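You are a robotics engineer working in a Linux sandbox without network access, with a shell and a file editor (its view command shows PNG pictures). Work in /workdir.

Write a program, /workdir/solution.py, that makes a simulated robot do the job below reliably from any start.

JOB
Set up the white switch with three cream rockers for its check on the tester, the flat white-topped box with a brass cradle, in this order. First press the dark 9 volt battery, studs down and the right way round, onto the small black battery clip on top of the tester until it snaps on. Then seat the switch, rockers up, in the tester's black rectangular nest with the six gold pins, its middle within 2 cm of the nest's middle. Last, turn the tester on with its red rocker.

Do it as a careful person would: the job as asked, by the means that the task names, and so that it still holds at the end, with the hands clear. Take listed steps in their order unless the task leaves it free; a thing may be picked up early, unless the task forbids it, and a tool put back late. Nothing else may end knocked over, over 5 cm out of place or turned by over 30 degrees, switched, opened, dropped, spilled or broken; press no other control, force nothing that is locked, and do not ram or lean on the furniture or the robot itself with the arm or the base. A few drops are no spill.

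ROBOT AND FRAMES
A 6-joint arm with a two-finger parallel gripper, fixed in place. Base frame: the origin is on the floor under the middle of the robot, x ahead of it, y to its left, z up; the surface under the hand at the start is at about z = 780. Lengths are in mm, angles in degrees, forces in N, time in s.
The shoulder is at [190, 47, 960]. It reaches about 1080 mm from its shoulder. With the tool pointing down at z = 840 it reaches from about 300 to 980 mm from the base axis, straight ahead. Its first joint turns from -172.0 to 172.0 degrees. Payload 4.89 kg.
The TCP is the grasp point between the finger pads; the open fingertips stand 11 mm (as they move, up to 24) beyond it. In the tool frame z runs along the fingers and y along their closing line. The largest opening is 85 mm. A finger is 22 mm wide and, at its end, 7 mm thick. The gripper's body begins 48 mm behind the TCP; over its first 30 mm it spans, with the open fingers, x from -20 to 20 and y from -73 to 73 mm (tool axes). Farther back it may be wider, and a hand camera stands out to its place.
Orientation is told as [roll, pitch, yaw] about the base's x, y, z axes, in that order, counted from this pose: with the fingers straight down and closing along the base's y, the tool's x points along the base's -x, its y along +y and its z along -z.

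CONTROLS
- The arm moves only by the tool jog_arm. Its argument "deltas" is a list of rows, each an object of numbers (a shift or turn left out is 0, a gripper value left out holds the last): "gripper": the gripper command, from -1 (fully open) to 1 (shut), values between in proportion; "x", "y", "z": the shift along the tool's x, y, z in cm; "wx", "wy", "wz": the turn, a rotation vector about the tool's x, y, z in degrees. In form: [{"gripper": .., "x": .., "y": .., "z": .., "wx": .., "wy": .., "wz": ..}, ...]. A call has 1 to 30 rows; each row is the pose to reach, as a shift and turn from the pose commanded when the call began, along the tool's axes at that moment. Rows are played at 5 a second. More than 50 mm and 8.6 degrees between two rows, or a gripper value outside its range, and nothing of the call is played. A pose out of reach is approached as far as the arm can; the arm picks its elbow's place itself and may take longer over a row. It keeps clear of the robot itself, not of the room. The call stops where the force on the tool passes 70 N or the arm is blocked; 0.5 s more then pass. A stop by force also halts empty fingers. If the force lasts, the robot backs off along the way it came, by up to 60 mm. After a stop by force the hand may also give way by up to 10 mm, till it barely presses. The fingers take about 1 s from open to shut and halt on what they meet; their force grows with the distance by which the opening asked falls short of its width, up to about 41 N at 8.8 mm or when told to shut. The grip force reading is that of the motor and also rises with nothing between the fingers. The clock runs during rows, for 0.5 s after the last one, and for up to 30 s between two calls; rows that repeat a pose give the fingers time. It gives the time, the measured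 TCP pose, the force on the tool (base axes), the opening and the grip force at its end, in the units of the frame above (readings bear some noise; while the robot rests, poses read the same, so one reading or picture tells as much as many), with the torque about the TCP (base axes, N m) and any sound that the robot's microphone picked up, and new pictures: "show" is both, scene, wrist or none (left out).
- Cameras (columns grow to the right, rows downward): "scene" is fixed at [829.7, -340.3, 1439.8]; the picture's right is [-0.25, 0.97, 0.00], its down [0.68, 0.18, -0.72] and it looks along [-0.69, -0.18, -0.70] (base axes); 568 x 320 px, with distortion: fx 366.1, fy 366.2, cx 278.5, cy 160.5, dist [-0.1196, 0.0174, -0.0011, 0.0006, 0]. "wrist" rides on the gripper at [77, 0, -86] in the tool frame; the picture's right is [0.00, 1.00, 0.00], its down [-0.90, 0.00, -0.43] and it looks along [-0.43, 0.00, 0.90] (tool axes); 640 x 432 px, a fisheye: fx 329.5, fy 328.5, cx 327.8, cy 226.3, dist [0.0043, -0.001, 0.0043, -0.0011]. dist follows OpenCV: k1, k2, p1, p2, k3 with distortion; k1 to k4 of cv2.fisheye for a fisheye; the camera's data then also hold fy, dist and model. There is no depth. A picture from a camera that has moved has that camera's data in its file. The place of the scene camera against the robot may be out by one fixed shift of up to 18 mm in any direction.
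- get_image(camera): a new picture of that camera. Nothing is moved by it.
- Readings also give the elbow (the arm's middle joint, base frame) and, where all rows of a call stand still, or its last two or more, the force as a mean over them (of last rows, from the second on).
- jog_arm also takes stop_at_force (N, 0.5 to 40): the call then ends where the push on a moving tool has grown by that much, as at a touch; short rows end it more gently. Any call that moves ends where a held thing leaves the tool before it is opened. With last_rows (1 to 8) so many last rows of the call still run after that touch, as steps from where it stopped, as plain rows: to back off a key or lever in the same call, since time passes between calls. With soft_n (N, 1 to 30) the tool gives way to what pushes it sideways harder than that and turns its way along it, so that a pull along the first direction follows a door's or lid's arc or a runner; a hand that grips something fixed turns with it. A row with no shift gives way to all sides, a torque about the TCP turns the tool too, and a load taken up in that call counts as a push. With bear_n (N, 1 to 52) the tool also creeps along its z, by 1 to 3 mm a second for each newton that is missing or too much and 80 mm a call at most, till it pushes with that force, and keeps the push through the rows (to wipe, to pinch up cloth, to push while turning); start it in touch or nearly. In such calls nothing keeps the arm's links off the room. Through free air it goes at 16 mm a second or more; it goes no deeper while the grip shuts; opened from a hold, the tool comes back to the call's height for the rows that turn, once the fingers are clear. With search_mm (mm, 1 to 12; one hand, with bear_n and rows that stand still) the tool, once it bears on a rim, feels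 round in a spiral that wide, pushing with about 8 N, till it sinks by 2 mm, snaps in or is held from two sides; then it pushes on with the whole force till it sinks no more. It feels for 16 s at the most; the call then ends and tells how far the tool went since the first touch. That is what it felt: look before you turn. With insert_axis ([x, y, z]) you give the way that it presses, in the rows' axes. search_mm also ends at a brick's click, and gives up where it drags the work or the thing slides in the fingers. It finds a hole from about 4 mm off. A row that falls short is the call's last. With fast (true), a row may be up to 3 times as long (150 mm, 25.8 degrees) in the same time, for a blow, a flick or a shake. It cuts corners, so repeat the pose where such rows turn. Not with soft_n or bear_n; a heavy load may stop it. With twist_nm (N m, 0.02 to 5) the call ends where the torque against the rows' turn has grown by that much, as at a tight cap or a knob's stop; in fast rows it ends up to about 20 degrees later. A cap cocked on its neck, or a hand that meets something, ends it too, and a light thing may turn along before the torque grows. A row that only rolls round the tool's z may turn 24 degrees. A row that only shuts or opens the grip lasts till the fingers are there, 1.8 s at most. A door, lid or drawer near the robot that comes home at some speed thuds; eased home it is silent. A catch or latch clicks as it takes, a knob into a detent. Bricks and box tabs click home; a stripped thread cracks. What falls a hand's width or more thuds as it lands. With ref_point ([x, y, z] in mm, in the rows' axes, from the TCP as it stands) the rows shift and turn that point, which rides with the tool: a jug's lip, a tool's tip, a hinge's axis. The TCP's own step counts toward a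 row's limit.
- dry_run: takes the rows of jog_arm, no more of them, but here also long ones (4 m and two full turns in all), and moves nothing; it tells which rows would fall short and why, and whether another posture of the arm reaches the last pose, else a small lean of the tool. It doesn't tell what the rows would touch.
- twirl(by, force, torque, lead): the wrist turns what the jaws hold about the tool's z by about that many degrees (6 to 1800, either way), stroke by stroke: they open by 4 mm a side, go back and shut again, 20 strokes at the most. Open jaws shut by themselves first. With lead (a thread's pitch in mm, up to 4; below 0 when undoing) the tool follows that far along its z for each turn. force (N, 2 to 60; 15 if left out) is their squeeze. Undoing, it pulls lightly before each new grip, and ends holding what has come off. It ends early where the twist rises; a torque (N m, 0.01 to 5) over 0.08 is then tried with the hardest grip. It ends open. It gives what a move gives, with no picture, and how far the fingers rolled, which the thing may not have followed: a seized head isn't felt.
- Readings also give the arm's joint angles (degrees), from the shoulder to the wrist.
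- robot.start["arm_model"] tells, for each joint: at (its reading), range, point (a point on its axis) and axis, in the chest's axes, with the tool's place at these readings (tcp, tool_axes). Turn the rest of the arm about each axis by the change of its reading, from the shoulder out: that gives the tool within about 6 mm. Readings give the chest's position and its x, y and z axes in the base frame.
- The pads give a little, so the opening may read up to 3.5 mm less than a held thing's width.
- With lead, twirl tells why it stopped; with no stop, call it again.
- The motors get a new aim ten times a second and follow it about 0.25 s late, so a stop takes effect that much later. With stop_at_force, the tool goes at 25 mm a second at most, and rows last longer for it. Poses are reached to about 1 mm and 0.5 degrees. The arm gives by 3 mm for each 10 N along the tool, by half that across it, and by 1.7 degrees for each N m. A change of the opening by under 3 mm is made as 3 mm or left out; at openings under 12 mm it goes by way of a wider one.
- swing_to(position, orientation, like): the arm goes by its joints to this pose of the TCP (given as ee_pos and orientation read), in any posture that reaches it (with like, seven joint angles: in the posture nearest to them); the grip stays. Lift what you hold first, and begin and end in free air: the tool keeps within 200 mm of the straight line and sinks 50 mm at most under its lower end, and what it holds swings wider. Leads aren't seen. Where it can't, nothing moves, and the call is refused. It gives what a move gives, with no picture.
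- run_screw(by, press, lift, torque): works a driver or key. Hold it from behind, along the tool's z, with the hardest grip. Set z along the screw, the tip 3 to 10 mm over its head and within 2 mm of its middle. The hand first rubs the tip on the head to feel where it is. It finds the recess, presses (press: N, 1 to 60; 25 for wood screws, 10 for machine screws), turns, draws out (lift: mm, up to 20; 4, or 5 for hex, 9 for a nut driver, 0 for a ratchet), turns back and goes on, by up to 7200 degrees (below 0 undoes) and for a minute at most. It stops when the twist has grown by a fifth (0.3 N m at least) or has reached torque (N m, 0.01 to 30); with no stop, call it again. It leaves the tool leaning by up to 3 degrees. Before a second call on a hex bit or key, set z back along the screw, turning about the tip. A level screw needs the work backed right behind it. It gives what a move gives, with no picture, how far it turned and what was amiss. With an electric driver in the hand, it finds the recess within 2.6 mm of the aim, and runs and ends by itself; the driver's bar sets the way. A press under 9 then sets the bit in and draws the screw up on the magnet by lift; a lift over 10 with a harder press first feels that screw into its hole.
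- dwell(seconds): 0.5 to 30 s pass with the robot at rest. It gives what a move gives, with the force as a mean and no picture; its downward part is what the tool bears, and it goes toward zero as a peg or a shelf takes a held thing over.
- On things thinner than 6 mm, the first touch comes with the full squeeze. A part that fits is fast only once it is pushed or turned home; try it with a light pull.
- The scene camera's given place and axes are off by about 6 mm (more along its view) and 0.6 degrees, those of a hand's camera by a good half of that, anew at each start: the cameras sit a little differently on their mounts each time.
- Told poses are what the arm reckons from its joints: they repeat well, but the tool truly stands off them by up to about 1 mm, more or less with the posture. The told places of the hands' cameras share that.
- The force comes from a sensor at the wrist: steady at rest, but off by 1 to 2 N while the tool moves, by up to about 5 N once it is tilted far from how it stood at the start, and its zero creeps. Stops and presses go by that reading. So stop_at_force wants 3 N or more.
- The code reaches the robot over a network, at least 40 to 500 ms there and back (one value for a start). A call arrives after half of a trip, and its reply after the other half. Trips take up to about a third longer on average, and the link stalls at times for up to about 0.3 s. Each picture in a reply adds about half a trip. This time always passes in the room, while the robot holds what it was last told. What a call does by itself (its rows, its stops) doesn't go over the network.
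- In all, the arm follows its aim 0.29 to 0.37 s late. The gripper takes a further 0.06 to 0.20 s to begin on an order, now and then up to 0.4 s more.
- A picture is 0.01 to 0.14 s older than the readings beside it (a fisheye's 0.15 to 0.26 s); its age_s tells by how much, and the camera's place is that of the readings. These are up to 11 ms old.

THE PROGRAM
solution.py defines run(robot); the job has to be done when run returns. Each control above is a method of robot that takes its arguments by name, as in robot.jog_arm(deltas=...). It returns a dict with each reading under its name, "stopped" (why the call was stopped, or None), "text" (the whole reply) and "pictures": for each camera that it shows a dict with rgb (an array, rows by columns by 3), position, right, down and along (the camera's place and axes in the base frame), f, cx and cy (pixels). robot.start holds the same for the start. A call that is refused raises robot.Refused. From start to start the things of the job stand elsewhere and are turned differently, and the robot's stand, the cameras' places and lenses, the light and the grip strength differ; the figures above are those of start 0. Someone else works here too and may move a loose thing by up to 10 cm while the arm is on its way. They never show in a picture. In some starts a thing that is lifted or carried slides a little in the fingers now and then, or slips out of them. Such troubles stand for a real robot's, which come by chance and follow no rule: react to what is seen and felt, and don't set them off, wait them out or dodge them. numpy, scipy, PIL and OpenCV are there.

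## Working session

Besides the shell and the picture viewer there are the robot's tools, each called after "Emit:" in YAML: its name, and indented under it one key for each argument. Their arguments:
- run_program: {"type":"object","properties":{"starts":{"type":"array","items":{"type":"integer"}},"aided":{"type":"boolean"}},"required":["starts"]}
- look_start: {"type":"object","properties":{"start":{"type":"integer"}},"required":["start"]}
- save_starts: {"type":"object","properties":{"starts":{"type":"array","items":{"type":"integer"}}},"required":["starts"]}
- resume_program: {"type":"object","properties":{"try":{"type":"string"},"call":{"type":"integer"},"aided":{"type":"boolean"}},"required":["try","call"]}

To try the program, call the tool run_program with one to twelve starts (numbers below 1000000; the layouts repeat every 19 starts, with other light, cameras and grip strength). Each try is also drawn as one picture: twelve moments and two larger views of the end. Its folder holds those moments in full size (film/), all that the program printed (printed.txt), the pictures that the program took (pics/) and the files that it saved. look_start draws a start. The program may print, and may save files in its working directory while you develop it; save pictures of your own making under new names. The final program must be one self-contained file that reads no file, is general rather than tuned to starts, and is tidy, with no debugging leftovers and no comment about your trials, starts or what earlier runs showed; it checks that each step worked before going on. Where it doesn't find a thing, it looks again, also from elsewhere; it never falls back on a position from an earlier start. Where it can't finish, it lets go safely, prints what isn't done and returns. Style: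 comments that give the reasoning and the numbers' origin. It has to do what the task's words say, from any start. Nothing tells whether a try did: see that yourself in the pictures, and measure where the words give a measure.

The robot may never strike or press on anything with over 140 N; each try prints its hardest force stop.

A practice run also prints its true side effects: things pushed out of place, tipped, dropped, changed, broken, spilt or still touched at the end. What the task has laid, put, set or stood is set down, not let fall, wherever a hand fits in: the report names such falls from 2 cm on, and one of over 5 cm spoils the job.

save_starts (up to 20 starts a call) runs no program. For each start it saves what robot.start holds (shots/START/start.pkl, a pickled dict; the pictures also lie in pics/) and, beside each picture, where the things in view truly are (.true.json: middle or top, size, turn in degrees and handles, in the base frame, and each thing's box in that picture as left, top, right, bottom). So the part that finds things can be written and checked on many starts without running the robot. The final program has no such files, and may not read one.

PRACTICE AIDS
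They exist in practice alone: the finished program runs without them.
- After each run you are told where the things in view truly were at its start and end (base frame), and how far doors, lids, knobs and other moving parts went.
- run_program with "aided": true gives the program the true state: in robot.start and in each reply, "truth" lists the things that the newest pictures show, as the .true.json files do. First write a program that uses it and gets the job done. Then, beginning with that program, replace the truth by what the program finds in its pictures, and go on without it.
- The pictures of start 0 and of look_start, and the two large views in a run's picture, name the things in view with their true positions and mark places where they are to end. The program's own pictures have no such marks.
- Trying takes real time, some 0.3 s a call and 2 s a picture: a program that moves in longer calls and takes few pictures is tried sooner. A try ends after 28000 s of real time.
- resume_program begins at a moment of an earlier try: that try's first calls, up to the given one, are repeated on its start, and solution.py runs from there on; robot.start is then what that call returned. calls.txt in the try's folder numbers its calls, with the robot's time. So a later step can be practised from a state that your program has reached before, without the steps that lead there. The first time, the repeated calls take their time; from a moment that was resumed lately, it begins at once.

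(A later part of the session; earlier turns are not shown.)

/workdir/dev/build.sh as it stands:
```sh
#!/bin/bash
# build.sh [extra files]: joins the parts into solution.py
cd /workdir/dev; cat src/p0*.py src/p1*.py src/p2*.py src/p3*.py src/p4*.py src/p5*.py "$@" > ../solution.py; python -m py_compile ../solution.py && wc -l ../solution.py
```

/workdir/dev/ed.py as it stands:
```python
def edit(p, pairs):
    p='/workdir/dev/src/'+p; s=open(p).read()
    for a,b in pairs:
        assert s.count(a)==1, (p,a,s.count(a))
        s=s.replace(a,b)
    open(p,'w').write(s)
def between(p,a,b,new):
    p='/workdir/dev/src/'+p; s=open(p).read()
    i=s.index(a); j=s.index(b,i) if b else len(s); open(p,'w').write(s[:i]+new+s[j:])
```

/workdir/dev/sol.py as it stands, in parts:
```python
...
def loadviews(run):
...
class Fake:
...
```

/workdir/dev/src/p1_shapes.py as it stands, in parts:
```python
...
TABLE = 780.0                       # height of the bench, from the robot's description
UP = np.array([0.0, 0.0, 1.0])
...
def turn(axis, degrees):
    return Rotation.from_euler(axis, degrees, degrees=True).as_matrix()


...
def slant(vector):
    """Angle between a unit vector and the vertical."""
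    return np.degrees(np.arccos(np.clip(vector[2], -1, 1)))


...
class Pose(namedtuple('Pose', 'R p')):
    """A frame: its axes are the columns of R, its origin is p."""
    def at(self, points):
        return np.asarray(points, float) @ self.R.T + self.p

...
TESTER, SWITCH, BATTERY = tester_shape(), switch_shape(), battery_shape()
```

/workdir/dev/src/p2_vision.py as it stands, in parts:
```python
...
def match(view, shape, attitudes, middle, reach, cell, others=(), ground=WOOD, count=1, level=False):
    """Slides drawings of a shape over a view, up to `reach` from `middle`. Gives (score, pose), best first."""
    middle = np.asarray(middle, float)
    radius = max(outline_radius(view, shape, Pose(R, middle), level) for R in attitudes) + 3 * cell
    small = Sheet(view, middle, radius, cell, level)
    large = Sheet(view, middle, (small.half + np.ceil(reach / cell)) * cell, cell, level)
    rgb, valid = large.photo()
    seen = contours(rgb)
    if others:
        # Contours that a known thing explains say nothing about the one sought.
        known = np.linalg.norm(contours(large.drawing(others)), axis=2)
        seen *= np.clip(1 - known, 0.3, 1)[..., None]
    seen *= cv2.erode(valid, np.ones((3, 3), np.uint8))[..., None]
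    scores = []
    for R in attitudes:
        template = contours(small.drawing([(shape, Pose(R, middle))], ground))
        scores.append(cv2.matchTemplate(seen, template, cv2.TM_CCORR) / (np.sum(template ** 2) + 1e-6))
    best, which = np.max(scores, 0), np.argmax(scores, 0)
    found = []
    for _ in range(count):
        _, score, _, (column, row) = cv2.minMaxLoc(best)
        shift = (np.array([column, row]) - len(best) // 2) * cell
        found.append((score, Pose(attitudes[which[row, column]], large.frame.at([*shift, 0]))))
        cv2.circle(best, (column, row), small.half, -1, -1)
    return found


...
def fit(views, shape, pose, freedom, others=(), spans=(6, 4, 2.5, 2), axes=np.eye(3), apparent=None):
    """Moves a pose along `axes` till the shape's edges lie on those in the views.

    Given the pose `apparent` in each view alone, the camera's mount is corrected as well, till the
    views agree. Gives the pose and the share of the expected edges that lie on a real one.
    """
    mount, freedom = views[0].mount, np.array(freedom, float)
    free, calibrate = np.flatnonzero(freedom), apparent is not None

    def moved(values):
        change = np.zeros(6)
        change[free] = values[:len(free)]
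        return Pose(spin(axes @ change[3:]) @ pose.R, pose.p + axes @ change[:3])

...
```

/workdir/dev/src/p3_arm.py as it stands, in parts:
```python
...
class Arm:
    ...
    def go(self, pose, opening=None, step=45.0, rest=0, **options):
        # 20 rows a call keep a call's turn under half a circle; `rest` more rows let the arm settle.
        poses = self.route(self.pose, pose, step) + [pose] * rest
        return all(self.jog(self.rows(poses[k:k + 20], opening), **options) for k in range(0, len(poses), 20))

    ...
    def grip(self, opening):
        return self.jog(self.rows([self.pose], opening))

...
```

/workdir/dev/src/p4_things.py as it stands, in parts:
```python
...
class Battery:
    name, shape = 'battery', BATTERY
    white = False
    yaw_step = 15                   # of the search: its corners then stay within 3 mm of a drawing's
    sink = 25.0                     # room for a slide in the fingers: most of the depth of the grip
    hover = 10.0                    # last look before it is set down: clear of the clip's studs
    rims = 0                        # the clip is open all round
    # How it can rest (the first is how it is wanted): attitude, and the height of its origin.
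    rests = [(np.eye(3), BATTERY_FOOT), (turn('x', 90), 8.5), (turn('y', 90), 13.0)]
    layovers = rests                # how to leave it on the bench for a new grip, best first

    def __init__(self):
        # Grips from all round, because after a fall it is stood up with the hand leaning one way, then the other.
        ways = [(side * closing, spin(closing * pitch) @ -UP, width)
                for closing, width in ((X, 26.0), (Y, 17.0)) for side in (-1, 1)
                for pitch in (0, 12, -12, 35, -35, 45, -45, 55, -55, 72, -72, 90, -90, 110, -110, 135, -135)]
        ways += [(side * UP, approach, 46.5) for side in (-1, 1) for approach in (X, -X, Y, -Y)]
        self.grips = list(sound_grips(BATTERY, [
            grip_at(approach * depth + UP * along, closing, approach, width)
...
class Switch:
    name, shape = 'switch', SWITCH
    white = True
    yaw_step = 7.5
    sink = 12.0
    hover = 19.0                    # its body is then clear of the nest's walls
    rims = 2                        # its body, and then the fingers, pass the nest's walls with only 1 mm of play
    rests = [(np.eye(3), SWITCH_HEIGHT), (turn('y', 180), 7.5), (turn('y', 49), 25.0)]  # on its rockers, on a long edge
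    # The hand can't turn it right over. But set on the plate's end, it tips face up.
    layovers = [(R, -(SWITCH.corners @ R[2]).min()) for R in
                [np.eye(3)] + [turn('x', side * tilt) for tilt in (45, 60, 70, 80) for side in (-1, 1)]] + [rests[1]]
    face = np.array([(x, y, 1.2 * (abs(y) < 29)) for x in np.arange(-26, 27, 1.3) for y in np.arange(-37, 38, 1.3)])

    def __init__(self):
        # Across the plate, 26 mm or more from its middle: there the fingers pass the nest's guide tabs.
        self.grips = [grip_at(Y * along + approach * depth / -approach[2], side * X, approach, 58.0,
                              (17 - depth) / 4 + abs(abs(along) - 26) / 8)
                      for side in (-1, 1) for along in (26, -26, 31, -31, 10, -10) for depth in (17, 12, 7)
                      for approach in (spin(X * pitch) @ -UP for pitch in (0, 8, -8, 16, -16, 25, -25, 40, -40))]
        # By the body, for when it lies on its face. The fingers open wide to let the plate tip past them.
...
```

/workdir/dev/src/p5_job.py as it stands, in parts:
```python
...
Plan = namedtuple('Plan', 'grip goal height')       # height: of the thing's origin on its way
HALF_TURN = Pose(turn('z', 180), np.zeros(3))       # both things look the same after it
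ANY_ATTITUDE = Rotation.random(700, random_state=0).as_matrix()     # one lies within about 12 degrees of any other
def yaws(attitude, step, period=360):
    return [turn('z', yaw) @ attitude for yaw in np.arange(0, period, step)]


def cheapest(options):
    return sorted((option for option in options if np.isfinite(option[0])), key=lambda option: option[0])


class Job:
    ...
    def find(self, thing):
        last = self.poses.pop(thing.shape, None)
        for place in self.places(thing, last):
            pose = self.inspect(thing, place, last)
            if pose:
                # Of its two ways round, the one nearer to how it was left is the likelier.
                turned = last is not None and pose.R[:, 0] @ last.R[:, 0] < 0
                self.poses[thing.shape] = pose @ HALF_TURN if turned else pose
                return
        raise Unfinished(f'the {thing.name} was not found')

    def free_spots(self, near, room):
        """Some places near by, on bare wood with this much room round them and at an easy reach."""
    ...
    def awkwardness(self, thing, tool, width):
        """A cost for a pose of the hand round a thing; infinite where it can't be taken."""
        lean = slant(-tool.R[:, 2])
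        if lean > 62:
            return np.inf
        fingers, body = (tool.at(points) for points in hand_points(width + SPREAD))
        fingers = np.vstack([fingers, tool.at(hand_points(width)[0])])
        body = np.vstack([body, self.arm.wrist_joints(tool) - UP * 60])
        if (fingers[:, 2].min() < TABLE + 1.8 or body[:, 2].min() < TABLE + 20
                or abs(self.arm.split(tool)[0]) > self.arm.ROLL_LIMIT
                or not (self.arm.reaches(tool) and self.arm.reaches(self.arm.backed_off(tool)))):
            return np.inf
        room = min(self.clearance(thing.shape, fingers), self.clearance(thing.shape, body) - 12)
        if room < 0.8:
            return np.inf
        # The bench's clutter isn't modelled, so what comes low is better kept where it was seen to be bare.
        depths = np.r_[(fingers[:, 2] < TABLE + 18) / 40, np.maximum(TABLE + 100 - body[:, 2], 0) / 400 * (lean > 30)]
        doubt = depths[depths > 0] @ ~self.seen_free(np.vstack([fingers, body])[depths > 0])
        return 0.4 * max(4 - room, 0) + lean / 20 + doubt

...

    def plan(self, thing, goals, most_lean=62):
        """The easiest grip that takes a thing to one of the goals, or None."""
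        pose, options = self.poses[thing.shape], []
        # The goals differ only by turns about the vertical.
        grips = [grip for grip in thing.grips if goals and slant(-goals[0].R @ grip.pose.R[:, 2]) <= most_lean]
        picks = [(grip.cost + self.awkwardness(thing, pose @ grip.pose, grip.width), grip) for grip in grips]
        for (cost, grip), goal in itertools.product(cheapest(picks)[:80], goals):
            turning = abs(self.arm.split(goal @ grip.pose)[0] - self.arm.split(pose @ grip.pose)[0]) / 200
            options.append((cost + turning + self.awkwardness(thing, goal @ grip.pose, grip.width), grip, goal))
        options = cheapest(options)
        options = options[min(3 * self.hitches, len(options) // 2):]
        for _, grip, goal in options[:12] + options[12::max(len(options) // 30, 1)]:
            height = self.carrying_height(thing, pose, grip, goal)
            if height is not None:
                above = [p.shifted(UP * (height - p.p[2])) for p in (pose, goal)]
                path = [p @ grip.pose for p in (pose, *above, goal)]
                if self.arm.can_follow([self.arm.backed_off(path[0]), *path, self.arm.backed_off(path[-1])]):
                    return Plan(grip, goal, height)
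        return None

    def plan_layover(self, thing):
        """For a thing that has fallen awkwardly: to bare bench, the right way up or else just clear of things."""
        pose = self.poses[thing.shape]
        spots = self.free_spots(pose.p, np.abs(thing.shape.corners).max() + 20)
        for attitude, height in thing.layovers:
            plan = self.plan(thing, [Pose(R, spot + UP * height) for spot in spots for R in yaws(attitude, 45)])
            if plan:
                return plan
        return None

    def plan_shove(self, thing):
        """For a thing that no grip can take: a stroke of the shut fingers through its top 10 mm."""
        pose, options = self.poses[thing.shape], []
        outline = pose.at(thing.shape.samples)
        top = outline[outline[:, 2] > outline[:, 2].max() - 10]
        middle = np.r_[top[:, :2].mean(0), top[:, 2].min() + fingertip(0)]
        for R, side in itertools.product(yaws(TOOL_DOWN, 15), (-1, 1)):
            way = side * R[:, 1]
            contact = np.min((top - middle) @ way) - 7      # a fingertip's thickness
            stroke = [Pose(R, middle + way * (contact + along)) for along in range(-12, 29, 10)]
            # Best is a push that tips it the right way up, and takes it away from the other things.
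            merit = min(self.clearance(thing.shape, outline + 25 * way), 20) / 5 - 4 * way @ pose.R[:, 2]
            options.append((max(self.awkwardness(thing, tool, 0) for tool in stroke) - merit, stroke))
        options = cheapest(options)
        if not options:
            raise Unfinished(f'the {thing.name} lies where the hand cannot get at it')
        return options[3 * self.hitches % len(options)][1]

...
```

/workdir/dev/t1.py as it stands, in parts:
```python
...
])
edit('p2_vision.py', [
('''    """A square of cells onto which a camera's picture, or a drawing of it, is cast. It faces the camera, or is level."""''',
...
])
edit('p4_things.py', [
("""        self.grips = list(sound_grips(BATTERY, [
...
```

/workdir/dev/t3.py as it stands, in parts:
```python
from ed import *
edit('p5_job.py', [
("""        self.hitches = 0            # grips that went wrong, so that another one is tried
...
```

```bash
cd /workdir/dev && cat > t4.py <<'EOF'
from ed import *
between('p5_job.py', "    def plan_layover(", "    def plan_shove(", '''    def plan_layover(self, thing):
        """For a thing that has fallen awkwardly: to bare bench, the right way up or else easier to right."""
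        pose, corners = self.poses[thing.shape], thing.shape.corners
        spots = self.free_spots(pose.p, np.abs(corners).max() + 20)
        righting = [grip for grip in thing.grips
                    if any(slant(-R @ grip.pose.R[:, 2]) <= MOST_LEAN for R, _ in thing.rightings)]
        for number, (attitude, height) in enumerate(thing.rightings + thing.layovers):
            goals = [Pose(R, spot + UP * height) for spot in spots for R in yaws(attitude, 45)]
            goals = [goal for goal in goals if np.abs(goal.at(corners) - pose.at(corners)).max() > 25]
            if number >= len(thing.rightings):
                goals = [goal for _, goal in cheapest(
                    (min(self.awkwardness(thing, goal @ grip.pose, grip.width) for grip in righting), goal)
                    for goal in goals)[:8]]
            plan = self.plan(thing, goals)
            if plan:
                return plan
        return None

''')
edit('p5_job.py', [
("HALF_TURN =", "MOST_LEAN = 62.0                    # of the hand: beyond it, its body meets the bench before its fingers do\nHALF_TURN ="),
("        if lean > 62:\n", "        if lean > MOST_LEAN:\n"),
("most_lean=62", "most_lean=MOST_LEAN"),
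("""                # Of its two ways round, the one nearer to how it was left is the likelier.
                turned = last is not None and pose.R[:, 0] @ last.R[:, 0] < 0
""", """                # Of an upright thing's two ways round, the one nearer to how it was left is the likelier.
                turned = last is not None and pose.R[2, 2] > 0.9 and pose.R[:, 0] @ last.R[:, 0] < 0
"""),
])
edit('p4_things.py', [
("""    layovers = rests                # how to leave it on the bench for a new grip, best first
""", """    rightings = rests[:1]           # how to leave it on the bench so that it ends as wanted, best first
    # And how to leave it where the hand can't right it in one go.
    layovers = [(R @ turn('z', half), height) for R, height in rests[1:] for half in (0, 180)]
"""),
("""    layovers = [(R, -(SWITCH.corners @ R[2]).min()) for R in
                [np.eye(3)] + [turn('x', side * tilt) for tilt in (45, 60, 70, 80) for side in (-1, 1)]] + [rests[1]]
""", """    rightings = [(R, -(SWITCH.corners @ R[2]).min()) for R in
                 [np.eye(3)] + [turn('x', side * tilt) for tilt in (45, 60, 70, 80) for side in (-1, 1)]]
    layovers = rests[1:2]
"""),
])
EOF
python t4.py && cat > z2.py <<'EOF'
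from sol import *
V=loadviews('022_start27')
j=Job(Fake(8))
j.wide_views=[V[43],V[44]]
spots=[np.array(p,float) for p in ([450.8,-685.1,780],[390.8,-700.1,780],[510.8,-670.1,780])]
j.free_spots=lambda near,room: spots
for th in (j.battery,j.switch):
  for R,h in th.rests[1:]:
    for yaw in range(0,360,45):
        j.poses={TESTER:V[44].poses[TESTER]}
        j.poses[th.shape]=Pose(turn('z',yaw)@R,np.array([456.8,-679.1,TABLE+h])); t=time.time(); out=[]
        for step in range(5):
            p=j.plan_layover(th)
            if p is None: out.append('shove'); break
            out.append('%s up%s'%(p.goal.p[:2].round(),p.goal.R[2].round(1)))
            j.poses[th.shape]=p.goal
            if p.goal.R[2,2]>0.1: break
        print(th.name,R[2].round(1),yaw,out,'%.1fs'%(time.time()-t))
EOF
python z2.py
```

```text
battery [0. 1. 0.] 0 ['[ 391. -700.] up[0. 1. 0.]', '[ 451. -685.] up[0. 0. 1.]'] 2.9s
battery [0. 1. 0.] 45 ['[ 391. -700.] up[0. 1. 0.]', '[ 451. -685.] up[0. 0. 1.]'] 2.9s
battery [0. 1. 0.] 90 ['[ 391. -700.] up[0. 1. 0.]', '[ 451. -685.] up[0. 0. 1.]'] 3.0s
battery [0. 1. 0.] 135 ['[ 391. -700.] up[0. 1. 0.]', '[ 451. -685.] up[0. 0. 1.]'] 3.2s
battery [0. 1. 0.] 180 ['[ 391. -700.] up[0. 1. 0.]', '[ 451. -685.] up[0. 0. 1.]'] 3.0s
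battery [0. 1. 0.] 225 ['[ 451. -685.] up[0. 0. 1.]'] 0.2s
battery [0. 1. 0.] 270 ['[ 451. -685.] up[0. 0. 1.]'] 0.5s
battery [0. 1. 0.] 315 ['[ 451. -685.] up[0. 0. 1.]'] 0.4s
battery [-1.  0.  0.] 0 ['[ 391. -700.] up[-1.  0.  0.]', '[ 391. -700.] up[0. 0. 1.]'] 7.2s
battery [-1.  0.  0.] 45 ['[ 391. -700.] up[-1.  0.  0.]', '[ 451. -685.] up[0. 0. 1.]'] 7.4s
battery [-1.  0.  0.] 90 ['[ 391. -700.] up[-1.  0.  0.]', '[ 451. -685.] up[0. 0. 1.]'] 7.5s
battery [-1.  0.  0.] 135 ['[ 511. -670.] up[0. 0. 1.]'] 0.5s
battery [-1.  0.  0.] 180 ['[ 391. -700.] up[0. 0. 1.]'] 1.1s
battery [-1.  0.  0.] 225 ['[ 391. -700.] up[0. 0. 1.]'] 0.7s
battery [-1.  0.  0.] 270 ['[ 391. -700.] up[-1.  0.  0.]', '[ 391. -700.] up[0. 0. 1.]'] 7.4s
battery [-1.  0.  0.] 315 ['[ 391. -700.] up[-1.  0.  0.]', '[ 391. -700.] up[0. 0. 1.]'] 7.3s
switch [-0.  0. -1.] 0 ['[ 391. -700.] up[-0.  0. -1.]', '[ 511. -670.] up[0.  1.  0.2]'] 1.3s
switch [-0.  0. -1.] 45 ['[ 391. -700.] up[-0.  0. -1.]', '[ 511. -670.] up[0.  1.  0.2]'] 1.4s
switch [-0.  0. -1.] 90 ['[ 511. -670.] up[0.  0.9 0.3]'] 0.3s
switch [-0.  0. -1.] 135 ['[ 391. -700.] up[-0.  0. -1.]', '[ 511. -670.] up[ 0.  -1.   0.2]'] 1.3s
switch [-0.  0. -1.] 180 ['[ 391. -700.] up[-0.  0. -1.]', '[ 511. -670.] up[ 0.  -1.   0.2]'] 1.3s
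switch [-0.  0. -1.] 225 ['[ 391. -700.] up[-0.  0. -1.]', '[ 511. -670.] up[ 0.  -1.   0.2]'] 1.4s
switch [-0.  0. -1.] 270 ['[ 511. -670.] up[ 0.  -0.9  0.3]'] 0.3s
switch [-0.  0. -1.] 315 ['[ 391. -700.] up[-0.  0. -1.]', '[ 511. -670.] up[0.  1.  0.2]'] 1.3s
switch [-0.8  0.   0.7] 0 ['shove'] 1.5s
switch [-0.8  0.   0.7] 45 ['shove'] 1.5s
switch [-0.8  0.   0.7] 90 ['shove'] 1.5s
switch [-0.8  0.   0.7] 135 ['shove'] 1.5s
switch [-0.8  0.   0.7] 180 ['shove'] 1.7s
switch [-0.8  0.   0.7] 225 ['shove'] 1.6s
switch [-0.8  0.   0.7] 270 ['shove'] 1.5s
switch [-0.8  0.   0.7] 315 ['shove'] 1.5s
```

```bash
cd /workdir/dev && cat > t5.py <<'EOF'
from ed import *
edit('p2_vision.py', [
('''    """Slides drawings of a shape over a view, up to `reach` from `middle`. Gives (score, pose), best first."""
''', '''    """Slides drawings of a shape over a view, up to `reach` from `middle`. Gives (score, pose), best first.

    The score is the share of the drawing's contours that the view has too. Blur and shadows leave the real
    thing as little as a third, so it only ranks guesses; `fit` decides.
    """
'''),
('''    views agree. Gives the pose and the share of the expected edges that lie on a real one.
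''', '''    views agree. Gives the pose and its support: the share of the expected edges that lie on a real one.
    That is over 0.6 for a thing in plain view, about 0.45 with part of it hidden, and less by chance.
'''),
])
EOF
python t5.py; sed -n 1,60p src/p5_job.py; sed -n '/three steps/,$p' src/p5_job.py
```

```text
# ---------------------------------------------------------------- the job

class Unfinished(Exception):
    """The job can't be carried on."""


Plan = namedtuple('Plan', 'grip goal height')       # height: of the thing's origin on its way
MOST_LEAN = 62.0                    # of the hand: beyond it, its body meets the bench before its fingers do
HALF_TURN = Pose(turn('z', 180), np.zeros(3))       # both things look the same after it
ANY_ATTITUDE = Rotation.random(700, random_state=0).as_matrix()     # one lies within about 12 degrees of any other


def yaws(attitude, step, period=360):
    return [turn('z', yaw) @ attitude for yaw in np.arange(0, period, step)]


def cheapest(options):
    return sorted((option for option in options if np.isfinite(option[0])), key=lambda option: option[0])


class Job:
    def __init__(self, robot):
        self.robot, self.arm = robot, Arm(robot)
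        self.battery, self.switch = Battery(), Switch()
        self.mount = np.zeros(6)
        self.home = self.arm.pose
        self.wide_views = [View(robot.start['pictures']['scene'], robot.start, np.zeros(6)),
                           View(robot.start['pictures']['wrist'], robot.start, self.mount)]
        self.close_views = []       # of the thing found last
        self.poses = {}             # shape: where it was last seen
        self.hold = None            # while something is in the hand
        self.hitches = 0            # grips that went wrong, so that another one is tried
        self.datum = None           # the tool's height with the shut fingertips on the tester's top

    @property
    def tester(self):
        return self.poses[TESTER]

    @property
    def contact(self):
        """'snap' once the battery has gone onto the clip, 'pop' if it has come off again."""
        return self.arm.last_heard('snap', 'pop')

    def others(self, shape):
        return [(other, pose) for other, pose in self.poses.items() if other is not shape]

    # ------------------------------------------------------------ looking

    def look(self, camera='wrist'):
        reply = self.robot.get_image(camera=camera)
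        self.arm.listen(reply)
        return View(reply['pictures'][camera], self.arm.reading, self.mount if camera == 'wrist' else np.zeros(6))

    def look_at(self, point, height, roll, ahead=0.0):
        """Looks from `height` over a point, which lies `ahead` toward the camera; leans out for far ones."""
        point = np.asarray(point, float)
        sideways = np.cross(unit((point - self.arm.shoulder) * [1, 1, 0]), UP)
        for lean in np.outer(np.arange(0, 46, 5), sideways):
    # ------------------------------------------------------------ the three steps

    def feel_top(self):
        """Takes the datum for the battery's height by touch: pictures are not true to the 0.3 mm that count."""
        for _ in range(3):
            if self.touch(self.tester.at(BARE_TOP), self.tester.yaw):
                self.datum = self.arm.bear(5)
                self.rise()
                return
            self.rise()
            self.look_at_tester(BARE_TOP)
        raise Unfinished('the top of the tester could not be felt')

    def press_battery(self, misfits):
        """Presses the battery that stands on the clip. Gives 'on', 'wrong' (way round) or 'missed'.

        Its studs can't be seen, but can be felt: its top stands 50.6 mm over the tester's with like
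        studs meeting, 49.8 mm the right way round, and 48.7 mm once snapped on. `misfits` gathers the
        heights at which it didn't go on, since a comparison is surer than one height alone.
        """
        result = 'missed'
        if self.touch(self.poses[BATTERY].at([0, 0, BATTERY_TOP]), self.tester.yaw):
            height = self.arm.bear(5) - self.datum
            if height < max([50.25] + [misfit - 0.3 for misfit in misfits]) or len(misfits) >= 4:
                for force in (10, 17, 25, 35, 48):          # push fits take up to 45 N
                    if self.contact != 'snap':
                        self.arm.bear(force)
                height = self.arm.bear(5) - self.datum
            result = 'on' if self.contact == 'snap' or height < 49.0 else 'wrong'
            misfits.append(height)
        self.rise()
        return result

    def fit_battery(self):
        if self.datum is None:
            self.feel_top()
        battery, seat = self.battery, Pose(np.eye(3), CLIP + UP * (49.8 - BATTERY_TOP))
        seats, misfits, placed = [seat, seat @ HALF_TURN], [], False
        self.find(self.switch)      # it may be in the fingers' way
        self.find(battery)
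        for _ in range(20):
            # Once it has snapped it is never pulled at again: the tester would come along.
            if self.contact == 'snap' or (placed and self.sits_in(battery, seat, 1.8, 4)):
                result = self.press_battery(misfits)
                if result == 'on':
                    return
                if result == 'missed':
                    self.look_at_tester(CLIP)
                    self.find(battery)
                    continue
                seats = [seat @ HALF_TURN if self.tester.R[:, 0] @ self.poses[BATTERY].R[:, 0] > 0 else seat]
            placed = self.move(battery, seats)
            self.find(battery)
        raise Unfinished('the battery would not snap on')

    def seat_switch(self):
        seat = Pose(np.eye(3), NEST + UP * SWITCH_HEIGHT)
        self.hitches = 0
        self.find(self.switch)
        for _ in range(14):
            # If it fell into the nest, it is taken up again and set down.
            placed = self.move(self.switch, [seat, seat @ HALF_TURN])
            self.find(self.switch)
            if placed and self.sits_in(self.switch, seat, 4, 4):
                return
        raise Unfinished('the switch would not go into the nest')

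    def lamp_is_lit(self):
        """Dark, the READY lamp is 0.55 times as bright as the white round it; lit, 0.9 times."""
        view = self.look_at_tester(READY_LAMP)
        rings = [[READY_LAMP + turn('z', angle) @ X * radius for angle in range(0, 360, 20)] for radius in (1, 7)]
        lamp, white = (view.colours(self.tester.at(ring)).sum(1) for ring in rings)
        return len(lamp) > 0 and len(white) > 0 and np.median(lamp) > 0.72 * np.median(white)

    def switch_on(self):
        """Presses the rocker's raised end, harder and harder till it clicks."""
        clicked = functools.partial(self.arm.last_heard, 'click', since=len(self.arm.sounds))
        for _ in range(4):
            # With the fingers' width across the rocker, they miss the cradle's wall.
            pressed = clicked() or self.touch(self.tester.at(ROCKER_ON_END), self.tester.yaw + 90)
            for force in (5, 9, 14, 21, 30, 42):            # a switch takes up to 40 N
                if pressed and not clicked():
                    self.arm.bear(force)
            self.rise()
            if self.lamp_is_lit() and pressed:
                return
        raise Unfinished('the READY lamp stays dark')

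    def withdraw(self):
        self.put_down()
        self.rise()
        self.look_at(self.tester.p if TESTER in self.poses else [*self.home.p[:2], TABLE], 220, self.roll(160))


def attempt(action):
    """Tells whether an action came to its end. No trouble may end the program with the hand on something."""
    try:
        action()
        return True
    except Exception as trouble:
        print('Trouble:', trouble)
        return False


def run(robot):
    job = Job(robot)
    steps = [('find the tester', job.find_tester), ('snap the battery onto the clip', job.fit_battery),
             ('seat the switch in the nest', job.seat_switch), ('turn the tester on', job.switch_on)]
    done = setbacks = 0
    while done < len(steps) and setbacks < 3:
        name, step = steps[done]
        if attempt(step):
            print('Done:', name)
            done += 1
        else:
            setbacks += 1
            attempt(job.withdraw)       # the next go begins with an empty hand and fresh looks
        if done > 1 and job.contact == 'pop':
            print('Trouble: the battery has come off; the steps are taken again in their order')
            done, setbacks = 1, setbacks + 1
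    attempt(job.withdraw)
    if done < len(steps):
        print('Not done:', '; '.join(name for name, _ in steps[done:]))
```

```bash
cd /workdir/dev && ./build.sh && grep -n "_P(\|INJECT\|open(\|pickle" ../solution.py; cp ../solution.py /workdir/dev/clean_v4.py
```

```text
1460 ../solution.py
```

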